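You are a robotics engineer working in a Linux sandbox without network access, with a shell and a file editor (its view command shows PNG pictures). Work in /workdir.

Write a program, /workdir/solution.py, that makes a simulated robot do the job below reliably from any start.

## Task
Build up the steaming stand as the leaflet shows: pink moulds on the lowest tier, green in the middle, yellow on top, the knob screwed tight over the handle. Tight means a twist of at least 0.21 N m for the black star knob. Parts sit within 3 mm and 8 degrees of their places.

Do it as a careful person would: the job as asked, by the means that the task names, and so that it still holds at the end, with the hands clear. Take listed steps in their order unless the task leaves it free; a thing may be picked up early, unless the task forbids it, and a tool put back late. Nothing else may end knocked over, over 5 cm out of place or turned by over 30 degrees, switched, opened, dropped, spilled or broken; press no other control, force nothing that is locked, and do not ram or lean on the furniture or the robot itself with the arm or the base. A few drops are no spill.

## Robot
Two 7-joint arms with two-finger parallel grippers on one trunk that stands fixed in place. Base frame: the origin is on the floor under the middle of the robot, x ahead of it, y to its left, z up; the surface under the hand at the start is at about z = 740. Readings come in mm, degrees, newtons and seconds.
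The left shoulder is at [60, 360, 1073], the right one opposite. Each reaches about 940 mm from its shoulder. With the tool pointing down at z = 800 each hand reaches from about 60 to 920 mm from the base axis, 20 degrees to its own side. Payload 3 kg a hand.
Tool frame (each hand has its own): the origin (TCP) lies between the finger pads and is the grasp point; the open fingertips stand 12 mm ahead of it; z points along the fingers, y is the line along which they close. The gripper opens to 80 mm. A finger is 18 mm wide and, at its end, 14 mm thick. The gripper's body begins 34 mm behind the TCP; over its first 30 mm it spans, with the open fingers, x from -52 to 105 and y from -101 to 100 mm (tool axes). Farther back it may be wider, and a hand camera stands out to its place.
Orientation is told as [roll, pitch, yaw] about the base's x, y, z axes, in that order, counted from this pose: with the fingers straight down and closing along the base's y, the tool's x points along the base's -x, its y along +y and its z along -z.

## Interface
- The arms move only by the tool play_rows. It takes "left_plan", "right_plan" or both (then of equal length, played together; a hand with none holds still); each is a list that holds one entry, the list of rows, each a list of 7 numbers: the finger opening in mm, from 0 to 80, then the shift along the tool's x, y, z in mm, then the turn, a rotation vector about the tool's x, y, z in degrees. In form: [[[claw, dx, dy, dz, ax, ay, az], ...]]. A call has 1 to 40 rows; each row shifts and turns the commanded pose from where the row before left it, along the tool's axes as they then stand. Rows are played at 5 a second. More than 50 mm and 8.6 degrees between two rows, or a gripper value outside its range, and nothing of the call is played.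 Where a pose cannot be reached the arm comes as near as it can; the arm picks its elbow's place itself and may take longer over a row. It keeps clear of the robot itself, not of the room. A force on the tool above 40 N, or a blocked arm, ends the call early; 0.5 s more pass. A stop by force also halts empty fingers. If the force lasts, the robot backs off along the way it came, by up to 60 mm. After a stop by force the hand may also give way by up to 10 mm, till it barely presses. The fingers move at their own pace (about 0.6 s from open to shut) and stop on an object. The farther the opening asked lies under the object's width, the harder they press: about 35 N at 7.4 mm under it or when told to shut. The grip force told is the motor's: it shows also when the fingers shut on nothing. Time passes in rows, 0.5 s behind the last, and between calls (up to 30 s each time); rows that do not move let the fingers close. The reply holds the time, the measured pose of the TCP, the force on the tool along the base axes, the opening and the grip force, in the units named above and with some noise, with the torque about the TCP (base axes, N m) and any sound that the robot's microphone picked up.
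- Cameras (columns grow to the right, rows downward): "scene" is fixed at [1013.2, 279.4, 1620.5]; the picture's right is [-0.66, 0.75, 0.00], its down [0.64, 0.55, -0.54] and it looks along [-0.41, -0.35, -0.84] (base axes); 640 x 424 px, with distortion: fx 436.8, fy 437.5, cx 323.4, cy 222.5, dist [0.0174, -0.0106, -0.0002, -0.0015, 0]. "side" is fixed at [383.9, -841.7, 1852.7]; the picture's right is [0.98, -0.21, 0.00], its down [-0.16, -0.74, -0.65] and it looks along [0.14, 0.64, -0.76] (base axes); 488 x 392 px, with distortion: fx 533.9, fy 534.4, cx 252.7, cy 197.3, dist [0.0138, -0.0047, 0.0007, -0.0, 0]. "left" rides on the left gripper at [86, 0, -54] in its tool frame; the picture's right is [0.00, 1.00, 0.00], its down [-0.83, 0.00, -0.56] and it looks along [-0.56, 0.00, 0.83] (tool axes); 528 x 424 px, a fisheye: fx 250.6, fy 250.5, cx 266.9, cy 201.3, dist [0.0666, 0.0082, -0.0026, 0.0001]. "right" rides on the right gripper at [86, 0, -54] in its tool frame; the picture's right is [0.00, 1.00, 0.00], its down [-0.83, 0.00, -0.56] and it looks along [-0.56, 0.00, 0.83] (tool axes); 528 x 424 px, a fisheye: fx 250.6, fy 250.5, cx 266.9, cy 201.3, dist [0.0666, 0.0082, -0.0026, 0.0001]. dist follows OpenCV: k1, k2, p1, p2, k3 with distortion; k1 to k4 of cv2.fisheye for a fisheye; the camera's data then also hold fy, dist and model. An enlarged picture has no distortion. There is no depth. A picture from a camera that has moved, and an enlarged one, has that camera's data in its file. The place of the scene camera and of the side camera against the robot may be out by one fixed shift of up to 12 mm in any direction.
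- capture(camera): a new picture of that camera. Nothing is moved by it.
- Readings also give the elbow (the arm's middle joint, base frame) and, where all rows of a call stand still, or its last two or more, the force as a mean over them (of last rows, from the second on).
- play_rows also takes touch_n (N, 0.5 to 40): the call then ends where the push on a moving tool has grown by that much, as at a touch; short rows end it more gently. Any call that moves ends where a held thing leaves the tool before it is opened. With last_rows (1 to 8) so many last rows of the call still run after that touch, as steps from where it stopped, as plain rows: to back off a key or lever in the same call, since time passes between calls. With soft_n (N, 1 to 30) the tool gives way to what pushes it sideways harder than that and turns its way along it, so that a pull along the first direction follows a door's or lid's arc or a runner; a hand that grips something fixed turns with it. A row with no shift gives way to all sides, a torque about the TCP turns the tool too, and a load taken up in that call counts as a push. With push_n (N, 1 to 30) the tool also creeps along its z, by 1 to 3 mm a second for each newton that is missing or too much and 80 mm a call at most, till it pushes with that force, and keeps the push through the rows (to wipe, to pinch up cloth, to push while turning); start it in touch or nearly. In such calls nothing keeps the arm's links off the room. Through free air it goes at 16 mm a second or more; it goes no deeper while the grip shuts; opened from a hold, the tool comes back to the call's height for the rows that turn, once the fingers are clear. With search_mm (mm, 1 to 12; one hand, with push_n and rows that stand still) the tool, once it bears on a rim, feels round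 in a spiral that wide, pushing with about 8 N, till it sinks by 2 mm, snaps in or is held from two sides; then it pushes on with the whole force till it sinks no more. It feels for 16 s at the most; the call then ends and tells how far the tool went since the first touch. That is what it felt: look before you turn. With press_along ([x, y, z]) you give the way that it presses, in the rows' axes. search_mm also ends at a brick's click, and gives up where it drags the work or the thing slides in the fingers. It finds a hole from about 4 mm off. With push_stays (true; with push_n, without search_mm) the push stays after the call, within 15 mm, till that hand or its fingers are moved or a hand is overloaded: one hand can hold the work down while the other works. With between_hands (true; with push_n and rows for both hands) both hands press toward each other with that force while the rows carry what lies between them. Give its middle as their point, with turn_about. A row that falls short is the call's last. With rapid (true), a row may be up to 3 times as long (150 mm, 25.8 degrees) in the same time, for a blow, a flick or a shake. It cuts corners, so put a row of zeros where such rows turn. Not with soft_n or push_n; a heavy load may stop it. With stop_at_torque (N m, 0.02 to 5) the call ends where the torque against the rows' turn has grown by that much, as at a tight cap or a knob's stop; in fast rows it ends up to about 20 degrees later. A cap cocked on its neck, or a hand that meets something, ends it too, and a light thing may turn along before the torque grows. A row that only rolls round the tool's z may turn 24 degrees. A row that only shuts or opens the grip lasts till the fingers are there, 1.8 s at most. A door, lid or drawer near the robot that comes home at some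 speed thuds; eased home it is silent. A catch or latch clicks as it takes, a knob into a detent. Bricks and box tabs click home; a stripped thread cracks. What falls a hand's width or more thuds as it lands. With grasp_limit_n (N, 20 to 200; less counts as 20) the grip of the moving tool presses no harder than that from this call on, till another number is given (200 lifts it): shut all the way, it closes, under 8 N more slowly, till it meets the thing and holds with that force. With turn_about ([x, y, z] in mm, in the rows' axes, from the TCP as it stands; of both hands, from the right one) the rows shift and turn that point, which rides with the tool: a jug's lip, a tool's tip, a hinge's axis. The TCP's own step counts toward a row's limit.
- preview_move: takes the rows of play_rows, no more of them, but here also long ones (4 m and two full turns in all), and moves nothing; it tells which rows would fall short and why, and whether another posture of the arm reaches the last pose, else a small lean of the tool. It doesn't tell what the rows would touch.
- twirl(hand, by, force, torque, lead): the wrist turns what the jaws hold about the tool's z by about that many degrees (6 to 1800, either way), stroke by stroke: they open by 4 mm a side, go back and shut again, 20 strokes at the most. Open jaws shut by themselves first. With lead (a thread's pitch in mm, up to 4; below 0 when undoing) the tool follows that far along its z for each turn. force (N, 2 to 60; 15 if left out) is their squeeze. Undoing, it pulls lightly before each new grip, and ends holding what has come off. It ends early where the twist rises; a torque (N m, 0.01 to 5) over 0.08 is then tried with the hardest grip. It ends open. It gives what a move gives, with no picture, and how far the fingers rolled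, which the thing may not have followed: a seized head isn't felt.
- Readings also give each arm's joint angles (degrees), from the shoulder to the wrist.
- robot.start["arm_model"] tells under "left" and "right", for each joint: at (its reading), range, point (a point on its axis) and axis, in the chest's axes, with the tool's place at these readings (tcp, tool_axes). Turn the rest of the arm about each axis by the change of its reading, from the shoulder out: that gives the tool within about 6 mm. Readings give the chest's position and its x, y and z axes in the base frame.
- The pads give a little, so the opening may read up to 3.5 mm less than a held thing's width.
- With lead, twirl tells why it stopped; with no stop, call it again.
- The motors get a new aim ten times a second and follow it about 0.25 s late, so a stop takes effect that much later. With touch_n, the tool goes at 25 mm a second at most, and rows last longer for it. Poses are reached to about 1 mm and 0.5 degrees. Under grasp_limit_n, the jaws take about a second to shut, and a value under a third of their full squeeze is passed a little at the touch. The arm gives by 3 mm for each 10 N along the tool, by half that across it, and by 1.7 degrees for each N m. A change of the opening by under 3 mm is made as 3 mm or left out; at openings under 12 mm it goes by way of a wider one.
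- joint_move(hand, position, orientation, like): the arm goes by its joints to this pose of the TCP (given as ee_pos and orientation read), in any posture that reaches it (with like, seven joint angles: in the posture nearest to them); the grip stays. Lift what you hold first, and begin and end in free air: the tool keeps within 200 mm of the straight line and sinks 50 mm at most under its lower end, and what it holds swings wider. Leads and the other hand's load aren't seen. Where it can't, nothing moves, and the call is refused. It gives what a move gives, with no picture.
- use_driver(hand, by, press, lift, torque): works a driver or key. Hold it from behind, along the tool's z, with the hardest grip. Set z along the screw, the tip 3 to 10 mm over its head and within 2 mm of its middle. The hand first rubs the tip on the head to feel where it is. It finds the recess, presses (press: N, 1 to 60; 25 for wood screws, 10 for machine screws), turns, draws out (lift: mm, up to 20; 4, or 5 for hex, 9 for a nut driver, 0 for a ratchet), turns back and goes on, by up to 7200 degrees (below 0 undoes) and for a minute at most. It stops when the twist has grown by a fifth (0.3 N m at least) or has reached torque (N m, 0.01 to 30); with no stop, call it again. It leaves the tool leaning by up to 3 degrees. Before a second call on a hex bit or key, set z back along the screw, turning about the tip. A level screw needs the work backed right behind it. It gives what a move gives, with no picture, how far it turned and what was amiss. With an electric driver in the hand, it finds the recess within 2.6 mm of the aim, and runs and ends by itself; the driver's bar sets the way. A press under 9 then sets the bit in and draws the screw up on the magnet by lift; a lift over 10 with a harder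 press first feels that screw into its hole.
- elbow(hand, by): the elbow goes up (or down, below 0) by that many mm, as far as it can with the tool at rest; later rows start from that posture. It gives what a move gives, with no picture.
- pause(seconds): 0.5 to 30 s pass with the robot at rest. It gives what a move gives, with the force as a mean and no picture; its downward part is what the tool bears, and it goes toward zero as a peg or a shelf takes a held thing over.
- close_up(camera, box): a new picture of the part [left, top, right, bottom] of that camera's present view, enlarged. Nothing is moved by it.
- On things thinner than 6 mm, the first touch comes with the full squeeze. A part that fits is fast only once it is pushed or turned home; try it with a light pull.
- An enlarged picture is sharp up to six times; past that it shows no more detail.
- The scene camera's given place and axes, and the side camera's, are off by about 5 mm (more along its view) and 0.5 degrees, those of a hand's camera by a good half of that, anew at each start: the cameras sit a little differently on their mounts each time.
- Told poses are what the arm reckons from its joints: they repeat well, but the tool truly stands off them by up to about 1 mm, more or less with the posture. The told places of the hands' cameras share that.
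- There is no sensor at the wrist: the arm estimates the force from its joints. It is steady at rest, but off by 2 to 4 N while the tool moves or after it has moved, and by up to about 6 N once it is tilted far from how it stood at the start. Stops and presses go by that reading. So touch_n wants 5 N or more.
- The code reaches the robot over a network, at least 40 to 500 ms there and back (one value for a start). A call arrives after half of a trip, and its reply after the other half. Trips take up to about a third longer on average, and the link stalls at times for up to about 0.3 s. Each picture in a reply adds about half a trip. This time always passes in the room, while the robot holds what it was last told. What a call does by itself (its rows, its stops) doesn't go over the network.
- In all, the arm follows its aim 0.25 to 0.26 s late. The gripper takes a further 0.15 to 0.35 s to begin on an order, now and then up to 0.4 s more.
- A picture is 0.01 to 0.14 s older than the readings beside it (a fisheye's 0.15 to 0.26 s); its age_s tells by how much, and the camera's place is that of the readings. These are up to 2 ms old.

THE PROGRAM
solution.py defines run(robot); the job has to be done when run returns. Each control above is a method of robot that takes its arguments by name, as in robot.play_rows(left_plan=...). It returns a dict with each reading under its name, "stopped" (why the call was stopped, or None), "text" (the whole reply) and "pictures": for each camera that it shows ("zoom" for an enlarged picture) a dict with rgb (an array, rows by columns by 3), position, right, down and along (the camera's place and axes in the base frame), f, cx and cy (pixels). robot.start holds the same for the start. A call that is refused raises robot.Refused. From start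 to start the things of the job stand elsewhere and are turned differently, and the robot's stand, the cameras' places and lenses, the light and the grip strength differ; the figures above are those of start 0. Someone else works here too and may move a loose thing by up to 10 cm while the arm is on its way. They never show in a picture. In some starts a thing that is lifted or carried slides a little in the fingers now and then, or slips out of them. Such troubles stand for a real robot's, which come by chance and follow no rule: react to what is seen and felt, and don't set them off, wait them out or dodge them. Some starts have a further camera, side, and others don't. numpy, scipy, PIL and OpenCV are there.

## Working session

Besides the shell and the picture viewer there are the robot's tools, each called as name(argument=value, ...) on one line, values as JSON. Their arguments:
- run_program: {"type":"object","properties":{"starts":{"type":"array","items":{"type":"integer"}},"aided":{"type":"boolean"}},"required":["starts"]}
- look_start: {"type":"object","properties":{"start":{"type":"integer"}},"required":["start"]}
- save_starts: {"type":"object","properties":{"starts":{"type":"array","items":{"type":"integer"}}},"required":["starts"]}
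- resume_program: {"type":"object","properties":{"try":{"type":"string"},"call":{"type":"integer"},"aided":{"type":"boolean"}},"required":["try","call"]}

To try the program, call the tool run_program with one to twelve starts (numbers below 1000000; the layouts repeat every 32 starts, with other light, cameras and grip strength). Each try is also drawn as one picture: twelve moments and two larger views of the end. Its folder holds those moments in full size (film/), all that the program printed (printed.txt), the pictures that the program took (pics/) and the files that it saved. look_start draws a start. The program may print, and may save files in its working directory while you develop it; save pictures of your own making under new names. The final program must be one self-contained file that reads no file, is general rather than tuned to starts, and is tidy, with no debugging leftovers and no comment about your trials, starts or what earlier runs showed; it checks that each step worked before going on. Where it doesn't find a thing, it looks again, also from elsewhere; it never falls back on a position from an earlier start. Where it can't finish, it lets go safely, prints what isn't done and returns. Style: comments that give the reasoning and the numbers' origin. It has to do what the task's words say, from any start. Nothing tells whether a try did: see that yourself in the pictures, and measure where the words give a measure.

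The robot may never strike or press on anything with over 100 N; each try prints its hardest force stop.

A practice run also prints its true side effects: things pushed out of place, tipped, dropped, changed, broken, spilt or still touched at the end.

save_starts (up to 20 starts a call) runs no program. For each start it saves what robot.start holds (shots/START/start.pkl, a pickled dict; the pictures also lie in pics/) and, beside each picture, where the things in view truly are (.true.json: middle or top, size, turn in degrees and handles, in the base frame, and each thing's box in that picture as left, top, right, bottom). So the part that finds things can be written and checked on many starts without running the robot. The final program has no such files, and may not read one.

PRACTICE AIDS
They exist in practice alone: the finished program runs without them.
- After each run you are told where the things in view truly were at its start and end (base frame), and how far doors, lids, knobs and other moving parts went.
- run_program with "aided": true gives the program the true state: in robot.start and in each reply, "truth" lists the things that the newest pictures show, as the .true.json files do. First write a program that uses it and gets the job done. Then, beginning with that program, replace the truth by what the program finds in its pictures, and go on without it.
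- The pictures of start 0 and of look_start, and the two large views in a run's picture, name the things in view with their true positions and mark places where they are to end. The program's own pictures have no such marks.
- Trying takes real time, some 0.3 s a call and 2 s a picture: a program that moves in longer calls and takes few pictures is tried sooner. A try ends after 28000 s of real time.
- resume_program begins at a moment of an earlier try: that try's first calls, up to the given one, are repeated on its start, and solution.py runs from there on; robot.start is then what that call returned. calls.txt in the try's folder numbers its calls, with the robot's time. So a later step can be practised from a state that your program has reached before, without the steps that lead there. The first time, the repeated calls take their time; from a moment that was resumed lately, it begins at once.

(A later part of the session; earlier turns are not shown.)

```bash
cd /workdir; ls; ls runs | tail -20; wc -l dev/src/*.py dev/tails/*.py; ls runs/035_start5 | head -30
```

```text
dev
pics
runs
shots
solution.py
start0
view
025_start27
025_start5
025_start8
025_start9
026_start5
027_start5
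028_start5
029_start5
030_start5
031_start5
032_start27
032_start5
032_start8
032_start9
033_start5
034_start5
035_start1
035_start5
035_start8
035_start9
   92 dev/src/10_parts.py
  343 dev/src/20_motion.py
  427 dev/src/30_vision.py
  654 dev/src/40_job.py
  119 dev/tails/debug.py
   33 dev/tails/gather.py
   14 dev/tails/t2.py
   16 dev/tails/t3.py
   17 dev/tails/t4.py
   45 dev/tails/t5.py
 1760 total
calls.txt
film
film.png
fit001.jpg
fit001.pkl
fit002.jpg
fit002.pkl
fit003.jpg
fit003.pkl
fit004.jpg
fit004.pkl
fit005.jpg
fit005.pkl
fit006.jpg
fit006.pkl
fit007.jpg
fit007.pkl
fit008.jpg
fit008.pkl
fit009.jpg
fit009.pkl
fit010.jpg
fit010.pkl
fit011.jpg
fit011.pkl
fit012.jpg
fit012.pkl
fit013.jpg
fit013.pkl
fit015.jpg
```

```bash
cd /workdir; cat dev/src/40_job.py
```

```text
# ---------------------------------------------------------------------------------------------
# The job.
# ---------------------------------------------------------------------------------------------
@dataclass
class Grasp:
    """How a kind of part is taken."""
    width: float        # between the pads
    opening: float      # of the fingers while they come and go
    floor: float        # height on the part that the fingertips stay above
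    tilts: dict         # the tilts to choose from, each with what it costs against the best
    twists: tuple       # turns of the part against the hand
    period: float       # turn after which the part may be taken the same way again
    seat_period: float  # and after which it fits its place again
    windows: tuple = ()       # points on the held part through which the stud can be seen
    rough_twists: tuple = ()  # further turns, which the shutting fingers undo in part


GRASPS = {
    # Leaning away from the post gives the hand room there, and the arm a longer reach.
    "mould": Grasp(2 * MOULD_R, 64, MOULD_FOOT + 2.5, {35: 0, 25: 1, 45: 2, 53: 4, 12: 6, 0: 7}, (0,), 10, 10),
    # At about 50 degrees the post rises between the palm and the camera, so that a tier can be
    # carried all the way down it.
    "tier": Grasp(2 * HUB_R, 40, HUB_H - 22, {50: 0, 53: 0.5, 35: 2, 10: 2}, tuple(range(0, 90, 10)), 90, 90,
                  np.c_[RINGS, np.zeros(4)]),
    "handle": Grasp(2 * HANDLE_R, 56, 2.5, {35: 0, 25: 1, 12: 2, 0: 2, 45: 3}, (0, -12, 12), 180, 90,
                    [(x, y, 0) for x in (-40, 40) for y in (-27, 27)], (-30, 30, -45, 45)),
    # The wrist can only screw about the tool's z, so the knob goes on with the hand upright.
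    # With a lobe toward each pad the knob lies firmest between them.
    "knob": Grasp(1.9 * KNOB_R, 46, 8.0, {0: 0}, (0,), 45, 15, circle(70, 0, 72)),
}
HOVER = 55.0  # above a grip: the fingertips then clear everything on the table
TOUCH = 7.0   # the force reading wanders by up to 4 N on the move
# Parts are let go this far above their places. Pressing on a loose tier, or a fall of over 4 mm
# onto it, can rattle the moulds out of their rings.
DROP = 1.7
CAUGHT = 5.0  # by this much a mould lies higher when it is caught askew on its ring
TIGHT = 0.26  # N m: the 0.21 that is asked for, and the 0.05 that its measurement may be off
PATIENCE = 6  # setbacks in a row before the job is given up
ATTEMPTS = 48  # in all, three for each part


def grips(kind, rough=False):
    """The ways to hold such a part: the part in tool axes, and the cost of each way.

    Rough ways only serve to move it about on the table: with any tilt, askew, or 7 mm short of
    the pads' middle, which lengthens the arm's reach by as much.
    """
    grasp, ways = GRASPS[kind], []
    for tilt, cost in ({20: 2, 35: 2, 48: 2, **grasp.tilts} if rough else grasp.tilts).items():
        axes = tool_axes(np.array([0, 0, 0, 0, tilt]))
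        # The part's axis runs through the pads' middle, 3 mm ahead of the TCP; their lowest
        # corner lies 9 mm from there along both x and z.
        height = grasp.floor + 9 * (abs(axes[2, 0]) + abs(axes[2, 2]))
        for twist in grasp.twists + grasp.rough_twists * rough:
            for short in (0, 7) if rough and tilt > 40 else (0,):
                held = Thing(kind, (0, 0, 3) + axes.T @ (short, 0, -height), axes.T @ turn(z=twist))
                ways.append((held, cost + 0.5 * short + 0.05 * abs(twist) * (kind == "handle")))
    return ways


class Job:
    def __init__(self, robot):
        self.robot = robot
        self.hands = [Hand(robot, "right"), Hand(robot, "left")]
        # The post with its foot, its fixed tier, then each part as it is put on. Until the stand
        # is found, they are kept at the origin.
        self.stand = [Thing("post", np.array([0, 0, TABLE])), Thing("tier", np.array([0, 0, TABLE + LOWEST_TIER]))]
        self.loose = []     # the parts that lie about
        self.span = None    # of the parts on the table: least y, greatest y, greatest x
        self.tried = []     # the grips that were chosen since a part last went on: side and held part
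        self.setbacks = 0   # since then

    # ----- What is known of the table -----

    def needed(self):
        """How many of each part are still off the stand."""
        counts = {("tier", ""): 3, **{("mould", colour): 4 for colour in COLOURS}, ("handle", ""): 1, ("knob", ""): 1}
        return {key: n - sum((t.kind, t.colour) == key for t in self.stand) for key, n in counts.items()}

    def missing(self):
        counts = {key: n - sum((t.kind, t.colour) == key for t in self.loose) for key, n in self.needed().items()}
        return {key: n for key, n in counts.items() if n > 0}

    def others(self, *but):
        return [thing for thing in self.stand + self.loose if thing not in but]

    def obstacles(self, *but):
        rows = [thing.cylinders() for thing in self.others(*but)]
        if self.span is None:  # until the table is surveyed, anything low may be anywhere
            return np.vstack(rows + [[600, 0, 2000, TABLE, TABLE + 70]])
        # Other people's things stand around the parts' patch; a cylinder this wide acts as a wall.
        right, left, far, wide = *self.span, 1e4
        return np.vstack(rows + [[600, right - 110 - wide, wide, TABLE, TABLE + 40],
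                                 [600, left + 110 + wide, wide, TABLE, TABLE + 70],
                                 [far + 90 + wide, 0, wide, TABLE, TABLE + 120]])

    def top(self):
        """The highest tier so far, with the moulds in it."""
        first = max(k for k, thing in enumerate(self.stand) if thing.kind == "tier")
        return [thing for thing in self.stand[first:] if thing.kind in ("tier", "mould")]

    def follow(self, part, seen):
        """Moves the stand to where one of its parts is now seen."""
        pivot, shift, angle = part.at, (seen.at - part.at) * (1, 1, 0), wrap(seen.yaw - part.yaw)
        # Only the fixed tier tells the post's turn well: a loose one has 7 degrees of play on it,
        # and the post's own top is too small. Their small turns are not passed on.
        if part is self.stand[1] or np.linalg.norm(shift) > 5 or abs(angle) > 7:
            turning = self.stand
        else:
            turning = self.top() if part.kind == "tier" else []
        for thing in self.stand:
            moved, = shifted([thing], pivot, shift, turn(z=angle * (thing in turning)))
            thing.at, thing.axes = moved.at, moved.axes

    # ----- Looking -----

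    def use(self, hand):
        """Clears the way for this hand by sending the other to rest."""
        for other in self.hands:
            if other is not hand and np.linalg.norm(other.pose[:3] - other.rest[:3]) > 20:
                self.park(other)

    def park(self, hand):
        if not hand.go(hand.rest[None], np.zeros(1), self.obstacles()):
            raise Blocked(f"the {hand.side} arm finds no way to its resting place")

    def face(self, hand, point, distance=330, yaw=None, tilt=25):
        self.use(hand)
        return hand.face(np.array(point, float), distance, self.obstacles(), hand.pose[3] if yaw is None else yaw, tilt)

    def views(self, near=None):
        """Pictures of the table from above, one place after another; with near, the nearest first."""
        places = [(820, -170), (480, -190), (480, 170), (820, 170), (650, 300), (400, 0), (650, -350), (860, 0),
                  (650, 0), (330, -300), (330, 300), (820, -380), (820, 330)]
        if near is not None:
            places = sorted([tuple(near[:2])] + places, key=lambda place: np.linalg.norm(place - near[:2]))
        # Each further search looks from a little elsewhere, and from another side.
        aside = turn(z=137 * self.setbacks) @ (50 * (self.setbacks > 1), 0, 0)
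        for x, y in places:
            for hand in sorted(self.hands, key=lambda hand: -hand.sign * y):
                yaw = 180 - hand.sign * np.interp(x, (500, 750), (30, 190)) + aside[1]
                if self.face(hand, aside + (x, y, TABLE), yaw=yaw):
                    yield hand.look()
                    break

    def review(self, view):
        """Brings up to date what is known of the loose parts in this picture."""
        for thing in list(self.loose):
            others, ray = self.others(thing), view.eye - thing.at
            if np.hypot(*ray[:2]) < ray[2] and view.shows(view.outline([thing])[0], others).mean() > 0.9:
                found = find_near(view, thing, 8, others)
                if found:
                    thing.at, thing.axes = found.at, found.axes
                elif tinted(view, thing, others) < 0.5:
                    self.loose.remove(thing)
        if self.setbacks:
            self.recount(view)
        for (kind, colour), count in self.missing().items():
            self.loose += spot(view, kind, colour, count, self.others())

    def recount(self, view):
        """Looks for the next part on the stand itself, where a step that went wrong may have left it."""
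        kind, colour = self.next_part()
        ray = view.eye - self.top()[0].at
        if (kind, colour) not in self.missing() or np.hypot(*ray[:2]) > 0.8 * ray[2]:
            return
        view = view.hand.look(np.vstack([circle(95, self.top()[0].at[2], 12, self.stand[0].at),
                                         self.stand[0].points([[0, 0, STUD_TOP + 30]])]))
        for seat in self.seats(kind, colour):
            if kind == "mould":
                found = find_askew(view, seat.moved(seat.at + (0, 0, CAUGHT)), 30, self.others())
                if found and not overlaps(found, self.top()[1:] + self.loose):
                    self.loose.append(found)
                continue
            # A tier or the handle may also hang on the post's shoulder, the knob anywhere on its thread.
            for height in (0, 4, THREAD) if kind == "knob" else (0, TABLE + POST_TOP - seat.at[2]):
                found = find_near(view, seat.moved(seat.at + (0, 0, height)), 4, self.others())
                if found and np.hypot(*(found.at - seat.at)[:2]) < 2.8:
                    (self.loose if height or kind == "knob" else self.stand).append(found)
                    return

    def survey(self, near=None):
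        """Looks about until every part that is off the stand is known."""
        for view in self.views(near):
            self.review(view)
            if not self.missing():
                break
        rows = np.vstack([thing.at for thing in self.others()])
        span = rows[:, 1].min(), rows[:, 1].max(), rows[:, 0].max()
        self.span = span if self.span is None else (min(span[0], self.span[0]), *np.maximum(span, self.span)[1:])

    def fit_stand(self, view, top, others=()):
        """Fits the top tier with its moulds. These have a millimetre of play, and a loose tier rocks."""
        rock = 0 if self.top()[0] is self.stand[1] else 2
        return fit(view, top, (4, 4, 0, rock, rock, 4), others, play=1.2)

    def see_stand(self, view, more=()):
        """Finds the top tier close to where it was last seen, behind the further things that may hide it."""
        top = self.top()
        found = self.fit_stand(view, top, self.others(*top) + list(more))
        if found.sight < 0.15 or found.match < SURE["stand"]:
            raise Blocked("the stand is no longer where it was seen")
        self.follow(top[0], found.thing)

    def search_stand(self, view):
        """Looks for the stand anywhere in the picture; False if it is not there."""
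        top, best = self.top(), Fit([])
        for middle in patches(view, None, (TABLE + top[0].at[2]) / 2, 60, 0.4, [], 4):
            guess = shifted(top, top[0].at, (middle - top[0].at) * (1, 1, 0), np.eye(3))
            found = self.fit_stand(view, sweep(view, guess, 60, range(-44, 45, 4)))
            best = max(best, found, key=lambda each: each.match * each.sight)
        if best.match < 0.45:
            return False
        # Shifted by one ring, half of the outline still fits; so most of it has to be in sight.
        found = self.fit_stand(view.hand.look(circle(100, top[0].at[2] + 10, 12, best.thing.at)), best.things)
        if found.sight < 0.65 or found.match < SURE["stand"]:
            return False
        self.follow(top[0], found.thing)
        return True

    def find_stand(self):
        if not any(map(self.search_stand, self.views(self.stand[0].at if self.stand[0].at[0] else None))):
            raise Blocked("the stand cannot be found")

    def inspect(self):
        """Checks a full tier from two sides, as a mould that is caught askew can look seated from one."""
        tier, *moulds = self.top()
        hands = sorted(self.hands, key=lambda hand: np.linalg.norm(hand.pose[:3] - tier.at))
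        for tilt in (45, 0):
            hand = next((hand for hand in hands if self.face(hand, tier.at, 260, tilt=tilt)), None)
            if not hand:
                raise Blocked("neither camera can be brought over the stand")
            view = hand.look(circle(95, tier.at[2] + 10, 12, tier.at))
            self.see_stand(view)
            for mould in moulds:
                self.check_mould(view, mould)

    def check_mould(self, view, mould):
        """Counts a mould that does not sit in its ring as loose again."""
        if not seated(view, mould, self.others(mould), level_tier=len(self.top()) == 5):
            self.stand.remove(mould)
            self.loose.append(mould.moved(mould.at + (0, 0, CAUGHT)))
            raise Blocked(f"a {mould.name} does not sit in its ring")

    def calibrate(self, hand):
        """Finds how the hand's camera truly sits, by viewing the lowest tier from all sides."""
        for _ in range(3):
            sightings = []
            for yaw, tilt, distance in ((10, 0, 270), (100, 25, 330), (200, 0, 270), (200, 45, 250)):
                tier = self.stand[1]
                if not self.face(hand, tier.at, distance, 180 - hand.sign * yaw, tilt):
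                    continue
                view = hand.look(circle(95, tier.at[2], 12, tier.at))
                found = fit(view, sweep(view, [tier], 16, (-4, 0, 4)), (3, 3, 8, 1, 1, 3), self.stand[:1])
                if found.match < SURE["tier"]:
                    self.find_stand()
                    break
                sightings.append((view, found))
            if len(sightings) >= 3:
                mount, bias, discord = solve_mount(sightings, TABLE + LOWEST_TIER)
                if discord < 1.0:  # more means that the stand was moved between the views
                    hand.mount, hand.bias = mount, bias
                    hand.pose[2] -= bias
                    return
        raise Blocked(f"the {hand.side} camera cannot be calibrated")

    # ----- Choosing -----

    def best_marks(self, hand, ways, place, period, obstacles):
        """For each way to hold a part, the mark of the best pose that has it at that place."""
        sets = [hand.poses_for(held, place, period) for held, _ in ways]
< truncated lines 274-350 >
        hand.move(raised(pose, HOVER - 15))
        if hand.move(pose, touch_n=TOUCH):
            raise Blocked(f"the fingers met something on their way down to the {thing.name}")
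        hand.grip(0)
        self.loose.remove(thing)
        if not -4.5 < hand.width - grasp.width < 3:  # the pads give by up to 3.5 mm
            raise Blocked(f"the fingers shut to {hand.width:.0f} mm, not on the {thing.name}")
        hand.hold(thing)
        hand.held.at[1] = 0  # the fingers have centred it

    def see_held(self, hand, view=None):
        """Measures how the part sits in the fingers, in which it may have slid or swung."""
        part = hand.carried()
        view = view or hand.look(part.points(OUTLINES[part.kind][:, :3]))
        slid, swung = (fit(view, [part], spread, (), hand.pose[3]) for spread in ((4, 1, 8, 1, 1.5, 4), (10, 1, 14, 1, 25, 8)))
        found = swung if swung.match > slid.match + 0.12 else slid
        if found.match < SURE[part.kind]:
            raise Blocked(f"the {part.name} does not sit in the fingers as it should")
        hand.hold(found.thing)

    def release(self, hand, height=HOVER):
        """Opens the fingers and lifts them clear; returns the part as it was let go."""
        part = hand.carried()
        hand.held = None
        hand.grip(GRASPS[part.kind].opening)
        hand.move(raised(hand.pose, height))
        return part

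    def set_down(self, hand, places):
        """Puts the held part on the table, at the first of the places that the hand can reach."""
        for place in places:
            if np.isfinite(self.best_marks(hand, [(hand.held, 0)], place, 15, self.obstacles())[0]):
                self.approach(hand, hand.held, place, 15, HOVER)
                hand.move(raised(hand.nearest(hand.poses_for(hand.held, place, 15)), -1), touch_n=TOUCH)
                part = self.release(hand)
                self.loose.append(place.moved(axes=turn(z=part.yaw)))
                return
        raise Blocked(f"there is no room to put down the {hand.held.name}")

    # ----- Putting on -----

    def seat_mould(self, hand, seat):
        """Brings the held mould just over its ring, measuring both anew before each move, and lets it in."""
        tier = self.top()[0]
        ring = (seat.at - tier.at) @ tier.axes
        self.approach(hand, hand.held, seat, 10, 45)
        for _ in range(5):
            view = hand.look(np.vstack([circle(80, tier.at[2], 12, tier.at),
                                        hand.carried().points(circle(36, MOULD_H, 12))]))
            self.see_held(hand, view)
            self.see_stand(view, [hand.carried()])
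            seat.at = tier.points(ring)
            off = hand.carried().at - seat.at
            log("mould off", off)
            pose = hand.nearest(hand.poses_for(hand.held, seat, 10))
            # The foot has a millimetre of play in the ring.
            if off[2] < MOULD_FOOT + 4 and np.hypot(*off[:2]) < 1.3:
                break
            hand.move(raised(pose, MOULD_FOOT + 1), touch_n=TOUCH)
        else:
            raise Blocked(f"the {seat.name} cannot be brought over its ring")
        hand.move(raised(pose, DROP), touch_n=TOUCH)
        log("mould end", hand.carried().at - seat.at)
        self.release(hand)
        view = hand.look(circle(95, tier.at[2] + 10, 12, tier.at))
        self.see_stand(view, [seat])
        self.stand.append(seat.moved(tier.points(ring)))
        self.check_mould(view, self.stand[-1])

    def see_post(self, hand):
        post = self.stand[0]
        view = hand.look(np.vstack([circle(12, post.at[2] + z, 8, post.at) for z in (POST_TOP, STUD_TOP)]))
        found = fit(view, [post], (4, 4, 0, 0, 0, 4), self.others(post))
        if found.match < SURE["post"]:
            raise Blocked("the post is no longer where it was seen")
        self.follow(post, found.thing)

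    def line_up(self, hand):
        """Brings the held part's hole just over the stud; returns the pose that has it in its place."""
        kind, post = hand.held.kind, self.stand[0]
        grasp, seat = GRASPS[kind], self.seats(kind, "")[0]
        above = TABLE + STUD_TOP + 12 - seat.at[2]
        poses = hand.poses_for(hand.held, seat, grasp.seat_period)
        # First the hand stands aside, so that its camera sees the stud through a ring or past the part.
        aside = raised(poses, above)
        for pose in aside:
            eye = pose[:3] + tool_axes(pose) @ hand.eye
            windows = hand.carried(pose).points(grasp.windows)
            ray = windows[np.linalg.norm(windows - eye, axis=1).argmin()] - eye
            pose[:2] += post.at[:2] - (eye + ray * (TABLE + STUD_TOP - eye[2]) / ray[2])[:2]
        marks = np.minimum(*(hand.rate(these, grasp.opening, self.obstacles()) for these in (poses, aside)))
        if not hand.go(aside, marks - 0.01 * np.abs(poses[:, 3] - hand.pose[3]), self.obstacles(), poses):
            raise Blocked(f"the {hand.side} arm finds no way to the post with the {kind}")
        self.see_held(hand)
        self.see_post(hand)
        pose = hand.nearest(hand.poses_for(hand.held, self.seats(kind, "")[0], grasp.seat_period))
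        hand.move(raised(pose, above), raised(pose, above - 8))
        return pose

    def lower(self, hand, stop, enough):
        """Takes the held part down over the post to `stop` above its place, or at least to `enough`."""
        for _ in range(3):
            pose = self.line_up(hand)
            # The holes leave half a millimetre of play. Where the part comes to bear on the stud or on
            # the post's shoulder instead, it is rubbed there in growing circles until it drops in.
            for radius in (0, 0.7, 1.3, 1.9):
                if radius:
                    hand.rub(radius)
                hand.move(raised(pose, stop), touch_n=TOUCH)
                log("left", radius, hand.pose[2] - pose[2])
                if hand.pose[2] < pose[2] + enough:
                    return
            hand.move(raised(hand.pose, TABLE + STUD_TOP + 12 - hand.carried().at[2]))
        raise Blocked(f"the {hand.held.name} does not go down the post")

    def confirm(self, hand, part):
        """Looks whether the part that was just let go sits at its height on the post."""
        seat = self.seats(part.kind, "")[0].moved(axes=turn(z=part.yaw))
        view = hand.look(seat.points(1.2 * OUTLINES[part.kind][:, :3]))
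        found = fit(view, [seat], (4, 4, 4, 2, 2, 8), self.others())
        log("on", found.match, found.thing.at - seat.at, found.thing.lean, wrap(found.thing.yaw - self.stand[0].yaw, 90))
        if found.match < SURE[part.kind] or found.thing.at[2] > seat.at[2] + 2.8:
            raise Blocked(f"the {part.name} does not sit on the post")
        self.stand.append(seat.moved(np.r_[found.thing.at[:2], seat.at[2]], turn(z=found.thing.yaw)))

    def slide_on(self, hand):
        """Puts the held tier or handle on the square post."""
        self.lower(hand, DROP, 7)  # it may have slid 5 mm down in the fingers
        self.confirm(hand, self.release(hand, TABLE + STUD_TOP + 30 - hand.pose[2]))

    def stroke(self, hand):
        """Turns the knob as far as the wrist goes and lets it go; True if it is then tight."""
        # The stand is loose. Pressed on the table with 15 N it takes 0.4 N m before it turns along,
        # which also keeps the thread from harm; from 25 N on the pads would slide down the knob.
        push = dict(push_n=15, push_stays=True)
        sweep_left = max(hand.roll_room()[0] - 35, 0)
        seated = hand.play(np.vstack([still(3), rolls(sweep_left)]), stop_at_torque=0.3, **push)
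        if seated:  # from here the twist grows by 0.014 N m a degree
            hand.play(np.vstack([still(4), rolls(6, 3)]), **push)
            twist = hand.mean_twist(**push)
        hand.ease()
        hand.grip(GRASPS["knob"].opening)
        if not seated:
            return False
        # The same roll with open fingers tells how much of that reading was the wrist's own friction.
        hand.play(rolls(-16))
        free = hand.mean_twist()
        log("twist", twist, free)
        return twist - free > TIGHT

    def screw_on(self, hand):
        """Screws the held knob down, stroke by stroke, until it is tight."""
        if np.hypot(*(hand.carried().at - self.stand[0].at)[:2]) > STUD_R:  # else it is on its thread already
            self.lower(hand, 0, THREAD + 4)
        pose, lowest = hand.pose.copy(), hand.pose[2] - hand.carried().at[2] + self.seats("knob", "")[0].at[2]
        in_hand, hand.held = hand.held, None
        for _ in range(16):  # the thread takes nine or ten strokes
            if self.stroke(hand):
                break
            pose[2] = max(pose[2] - PITCH * (pose[3] - hand.pose[3]) / 360, lowest)
            # Going back by whole lobes keeps the same firm grip.
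            hand.play(rolls(-45 * ((hand.roll_room()[1] - 15) // 45)))
            pose[3] = hand.pose[3]
            hand.move(pose)
            hand.grip(0)
            if abs(hand.width - GRASPS["knob"].width) > 4:
                raise Blocked("the knob is no longer between the fingers")
        else:
            raise Blocked("the knob does not get tight")
        knob = in_hand.moved(axes=hand.axes @ in_hand.axes)
        hand.move(raised(hand.pose, 40))
        self.confirm(hand, knob)

    # ----- The whole job -----

    def next_part(self):
        """The kind and colour of the part that the leaflet puts on next."""
        tiers = sum(thing.kind == "tier" for thing in self.stand)
        if len(self.top()) < 5:
            return "mould", COLOURS[tiers - 1]
        return "tier" if tiers < 3 else "handle" if self.needed()["handle", ""] else "knob", ""

    def fetch(self, kind, colour):
        """Takes a part of that kind in a grip that can put it on; returns the hand and the seat."""
        things = [thing for thing in self.loose if (thing.kind, thing.colour) == (kind, colour)]
        if not things:
            raise Blocked(f"no {Thing(kind, np.zeros(3), colour=colour).name} can be found")
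        plan = self.choose(things, self.seats(kind, colour))
        if not plan:
            # Bring the part to a better place or, failing that, a neighbour that is in the way.
            nearest = sorted(self.loose, key=lambda other: np.linalg.norm(other.at - things[0].at))[1:3]
            any(self.relay(thing) for thing in things + nearest)
            things = [thing for thing in self.loose if thing.name == things[0].name]
            plan = self.choose(things, self.seats(kind, colour))
        if not plan:
            raise Blocked(f"no grip can put the {things[0].name} on")
        thing, seat, hand, held = plan
        self.pick(hand, thing, held)
        return hand, seat

    def relay(self, thing):
        """Moves the thing to a roomy place within reach of both hands; False if it cannot be taken."""
        plan = self.choose([thing], self.free_places(thing), rough=True)
        if plan:
            _, place, hand, held = plan
            self.pick(hand, thing, held)
            self.set_down(hand, [place])
            self.tried.pop()
        return bool(plan)

    def crowded(self, thing):
        """Whether the thing lies on the stand, or so close that the wide palm cannot get at it once that has grown."""
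        distance = np.hypot(*(thing.at - self.stand[0].at)[:2])
        if not 100 < distance < 230:
            return STUD_R < distance <= 100
        level = COLOURS.index(thing.colour) if thing.colour else 1 if thing.kind == "tier" else 2
        tier = self.stand[1].moved(self.stand[1].at + (0, 0, level * HUB_H))
        grown = [self.stand[0], tier] + [Thing("mould", at) for at in tier.points(SEATS)]
        obstacles, ways = np.vstack([part.cylinders() for part in grown]), grips(thing.kind)
        marks = [self.best_marks(hand, ways, thing, GRASPS[thing.kind].period, obstacles) for hand in self.hands]
        return np.max(marks) < 11

    def advance(self):
        """Puts the next part on."""
        for thing in list(self.loose):
            if self.crowded(thing):
                self.relay(thing)
        kind, colour = self.next_part()
        hand, seat = self.fetch(kind, colour)
        if kind == "mould":
            self.seat_mould(hand, seat)
        elif kind == "knob":
            self.screw_on(hand)
        else:
            self.slide_on(hand)

    def free_hands(self):
        """Lifts the hands above the post, and puts down what they hold."""
        for hand in self.hands:
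            if not hand.held and hand.claw == 0:
                hand.grip(min(hand.width + 16, 80))
            if hand.pose[2] < TABLE + STUD_TOP + 50:
                hand.move(np.r_[hand.pose[:2], TABLE + STUD_TOP + 60, hand.pose[3:]])
            if hand.held:
                self.search_stand(hand.look())
                self.set_down(hand, self.free_places(hand.carried()))
            hand.claw = 80.0

    def take_stock(self):
        """Finds the stand and every part that is not yet on it."""
        if self.setbacks or not any(self.search_stand(View(hand.lens, hand)) for hand in self.hands):
            self.find_stand()
        for hand in self.hands[::-1]:
            if not hand.mount.any():
                self.calibrate(hand)
        self.survey(self.stand[0].at if self.span else None)

    def build(self):
        """Puts on part after part; returns what stopped it for good, or None when all are on."""
        for _ in range(ATTEMPTS):
            try:
                if self.setbacks:
                    self.free_hands()
                if self.setbacks or not self.span:
                    self.take_stock()
                if len(self.top()) == 5:
                    self.inspect()
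                if not any(self.needed().values()):
                    return None
                self.advance()
                self.setbacks, self.tried = 0, []
            except (Blocked, self.robot.Refused) as reason:
                print(f"Setback: {reason}.")
                self.setbacks += 1
                if self.setbacks > PATIENCE:
                    return reason
        return "parts keep coming off again"

    def leave(self):
        """Takes both hands, empty, clear of the stand."""
        for _ in range(2):
            try:
                self.free_hands()
                for hand in self.hands:
                    self.park(hand)
                return
            except (Blocked, self.robot.Refused) as reason:
                print(f"Setback: {reason}.")


def log(*a):
    pass


def run(robot):
    job = Job(robot)
    reason = job.build()
    job.leave()
    if reason:
        left = ", ".join(f"{count} x {colour} {kind}".replace("  ", " ")
                         for (kind, colour), count in job.needed().items() if count)
        print(f"Not done, because {reason}. Still to go on: {left}.")
    else:
        print("Done: all parts are on the stand, and the knob is tight.")
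```

```bash
cd /workdir; sed -n 272,352p dev/src/40_job.py; cat dev/src/10_parts.py
```

```text
        """For each way to hold a part, the mark of the best pose that has it at that place."""
        sets = [hand.poses_for(held, place, period) for held, _ in ways]
        marks = hand.rate(np.vstack(sets), GRASPS[place.kind].opening, obstacles)
        return np.array([m.max(initial=-np.inf) for m in np.split(marks, np.cumsum([len(s) for s in sets])[:-1])])

    def options(self, things, seats, ways):
        """The marks for taking each thing to each seat, by [thing, seat, hand, way to hold it]."""
        grasp = GRASPS[things[0].kind]
        takes = np.array([[self.best_marks(hand, ways, thing, grasp.period, self.obstacles(thing))
                           for hand in self.hands] for thing in things])[:, None]
        puts = np.array([[self.best_marks(hand, ways, seat, grasp.seat_period, self.obstacles())
                          for hand in self.hands] for seat in seats])[None]
        # After a setback the same hand with the same tilt is a worse bet.
        tries = np.array([[sum(side == hand.side and np.allclose(old.axes[:, 2], held.axes[:, 2])
                               for side, old in self.tried) for held, _ in ways] for hand in self.hands])
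        return np.minimum(takes, puts) + 0.2 * (takes + puts) - [cost for _, cost in ways] - 3 * tries

    def choose(self, things, seats, rough=False):
        """The next thing, seat, hand and grip, such that the other things can still reach the other seats."""
        if not seats:
            return None
        ways = grips(things[0].kind, rough)
        marks = self.options(things, seats, ways)
        best = marks.max((2, 3)).clip(-100)
        pairs = [pair for pair in zip(*linear_sum_assignment(-best)) if best[pair] > -100]
        if not pairs:
            return None
        # The hardest pair goes first, while the tier is still empty around its seat.
        pair = min(pairs, key=lambda pair: best[pair])
        hand, way = np.unravel_index(marks[pair].argmax(), marks[pair].shape)
        return things[pair[0]], seats[pair[1]], self.hands[hand], ways[way][0]

    def free_places(self, thing):
        """Places on the table with room for the thing and the fingers, the roomiest near the middle first."""
        grid = level_grid((360, -300), (760, 300), TABLE, 20).reshape(-1, 3)
        size = np.abs(thing.cylinders()[:, :2] - thing.at[:2]).max() * 1.42 + thing.cylinders()[:, 2].max()
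        room = clearance(grid[:, None], size, self.obstacles(thing))
        room = np.minimum(room, np.linalg.norm(grid - self.stand[0].at, axis=1) - 190)  # room for the palm
        marks = np.where(room > 12, room.clip(None, 60) - 0.08 * np.linalg.norm(grid[:, :2] - (540, 0), axis=1), -np.inf)
        places = []
        while len(places) < 5 and np.isfinite(marks.max()):
            places.append(Thing(thing.kind, grid[marks.argmax()], colour=thing.colour))
            marks[np.linalg.norm(grid - places[-1].at, axis=1) < 70] = -np.inf
        return places

    def seats(self, kind, colour):
        """The places on the stand where the next part of that kind may go."""
        post, (tier, *moulds) = self.stand[0], self.top()
        if kind == "mould":
            seats = [Thing(kind, at, colour=colour) for at in tier.points(SEATS)]
            return [seat for seat in seats if not overlaps(seat, moulds + self.loose)]
        height = tier.at[2] + HUB_H + HANDLE_H * (kind == "knob")
        return [Thing(kind, np.r_[post.at[:2], height], post.axes)]

    # ----- Taking and putting down -----

    def approach(self, hand, held, place, period, height, *but):
        """Travels to that height above the best pose that has the held part at that place."""
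        poses = hand.poses_for(held, place, period)
        marks = hand.rate(poses, GRASPS[place.kind].opening, self.obstacles(*but))
        marks -= 0.01 * np.abs(poses[:, 3] - hand.pose[3])
        if not hand.go(raised(poses, height), marks, self.obstacles(), poses):
            raise Blocked(f"the {hand.side} arm finds no way with the {place.name}")

    def pick(self, hand, thing, held):
        grasp = GRASPS[thing.kind]
        self.tried.append((hand.side, held))
        self.use(hand)
        hand.claw = grasp.opening
        self.approach(hand, held, thing, grasp.period, HOVER, thing)
        reach = np.abs(OUTLINES[thing.kind][:, :2]).max() + 14
        view = hand.look(np.vstack([circle(reach, z, 12, thing.at) for z in (thing.at[2], thing.at[2] + 26)]))
        caught = thing.kind == "mould" and thing.at[2] > TABLE
        found = (find_askew if caught else find_near)(view, thing, 12, self.others(thing))
        if not found:
            self.loose.remove(thing)
            raise Blocked(f"the {thing.name} is no longer where it was seen")
        thing.at, thing.axes = found.at, found.axes
        pose = hand.nearest(hand.poses_for(held, thing, grasp.period))
        hand.move(raised(pose, HOVER - 15))
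        if hand.move(pose, touch_n=TOUCH):
"""Builds up the steaming stand in the leaflet's order.

Four pink moulds, a tier, four green moulds, a tier, four yellow moulds, the handle, the knob.
Every part is found in the hand cameras' pictures, looked at again just before it is gripped,
measured in the fingers just before it is set down, and checked once it is let go.
Units are mm, degrees and newtons; places are in the robot's base frame.
"""
from dataclasses import dataclass, field, replace

import cv2
import numpy as np
from scipy.optimize import least_squares, linear_sum_assignment
from scipy.spatial.transform import Rotation

# ---------------------------------------------------------------------------------------------
# The parts. Sizes are measured from enlarged pictures; heights count from a part's underside.
# ---------------------------------------------------------------------------------------------
TABLE = 740.0
WORKSPACE = ((240, -620), (970, 620))  # the corners of the part of the table that the hands can work on
COLOURS = ("pink", "green", "yellow")  # lowest tier first

MOULD_R, MOULD_H, MOULD_FOOT = 27.0, 26.0, 9.0  # the foot hangs through the ring
RING_IN, RING_OUT, RING_H = 22.9, 31.0, 3.0
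RINGS = 40.0 * np.array([[1, 1], [-1, 1], [-1, -1], [1, -1]])  # on the square post's diagonals
SEATS = np.c_[RINGS, np.full(4, RING_H - MOULD_FOOT)]  # of the moulds on a tier
HUB_R, HUB_H, HOLE = 11.0, 46.0, 11.2
FOOT_R, FOOT_H, LOWEST_TIER = 70.0, 12.0, 28.0  # the lowest tier is fixed to the stand
POST, POST_TOP, STUD_R, STUD_TOP, PITCH = 10.0, 179.0, 4.0, 195.0, 1.25
HANDLE_L, HANDLE_W, HANDLE_H, HANDLE_R = 110.0, 17.7, 13.4, 12.8
KNOB_R, KNOB_H, KNOB_LOBES, KNOB_COLLAR = 16.0, 19.9, 8, 6.7
THREAD = 7.6  # the knob sinks over the stud by itself, all but this last part of its way


def turn(x=0.0, y=0.0, z=0.0):
    """The rotation matrix of a rotation vector in degrees."""
    return Rotation.from_rotvec([x, y, z], degrees=True).as_matrix()


def wrap(angle, period=360.0):
    return (angle + period / 2) % period - period / 2


def circle(radius, z, count, centre=(0.0, 0.0)):
    angle = np.arange(count) * 2 * np.pi / count
    return np.stack([centre[0] + radius * np.cos(angle), centre[1] + radius * np.sin(angle),
                     np.full(count, float(z))], -1)


@dataclass(eq=False)
class Thing:
    """A part: its kind, the middle of its underside and its axes (columns)."""
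    kind: str
    at: np.ndarray
    axes: np.ndarray = field(default_factory=lambda: np.eye(3))
    colour: str = ""

    @property
    def name(self):
        return f"{self.colour} {self.kind}".strip()

    @property
    def yaw(self):
        return np.degrees(np.arctan2(self.axes[1, 0], self.axes[0, 0]))

    @property
    def lean(self):
        return np.degrees(np.arccos(np.clip(self.axes[2, 2], -1, 1)))

    def points(self, local):
        return self.at + np.asarray(local, float) @ self.axes.T

    def moved(self, at=None, axes=None):
        return replace(self, at=self.at if at is None else np.array(at, float),
                       axes=self.axes if axes is None else axes)

    def cylinders(self):
        """The part as upright cylinders, rows of x, y, radius, bottom, top."""
        local = np.array(SOLIDS[self.kind])
        low = self.points(np.c_[local[:, :2], local[:, 3]])
        high = self.points(np.c_[local[:, :2], local[:, 4]])
        rise = local[:, 2] * np.sin(np.radians(self.lean))
        return np.c_[(low + high)[:, :2] / 2, local[:, 2],
                     np.minimum(low, high)[:, 2] - rise, np.maximum(low, high)[:, 2] + rise]


SOLIDS = {
    "mould": [(0, 0, MOULD_R, MOULD_FOOT, MOULD_H), (0, 0, RING_IN - 1, 0, MOULD_FOOT)],
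    "tier": [(0, 0, HUB_R, 0, HUB_H)] + [(x, y, RING_OUT, 0, RING_H) for x, y in RINGS],
    "post": [(0, 0, FOOT_R, 0, FOOT_H), (0, 0, POST / 2 ** 0.5, 0, POST_TOP), (0, 0, STUD_R, 0, STUD_TOP)],
    "handle": [(x, 0, HANDLE_R, 0, HANDLE_H) for x in (-46, -30, -15, 0, 15, 30, 46)],
    "knob": [(0, 0, KNOB_R, 0, KNOB_H)],
}
```

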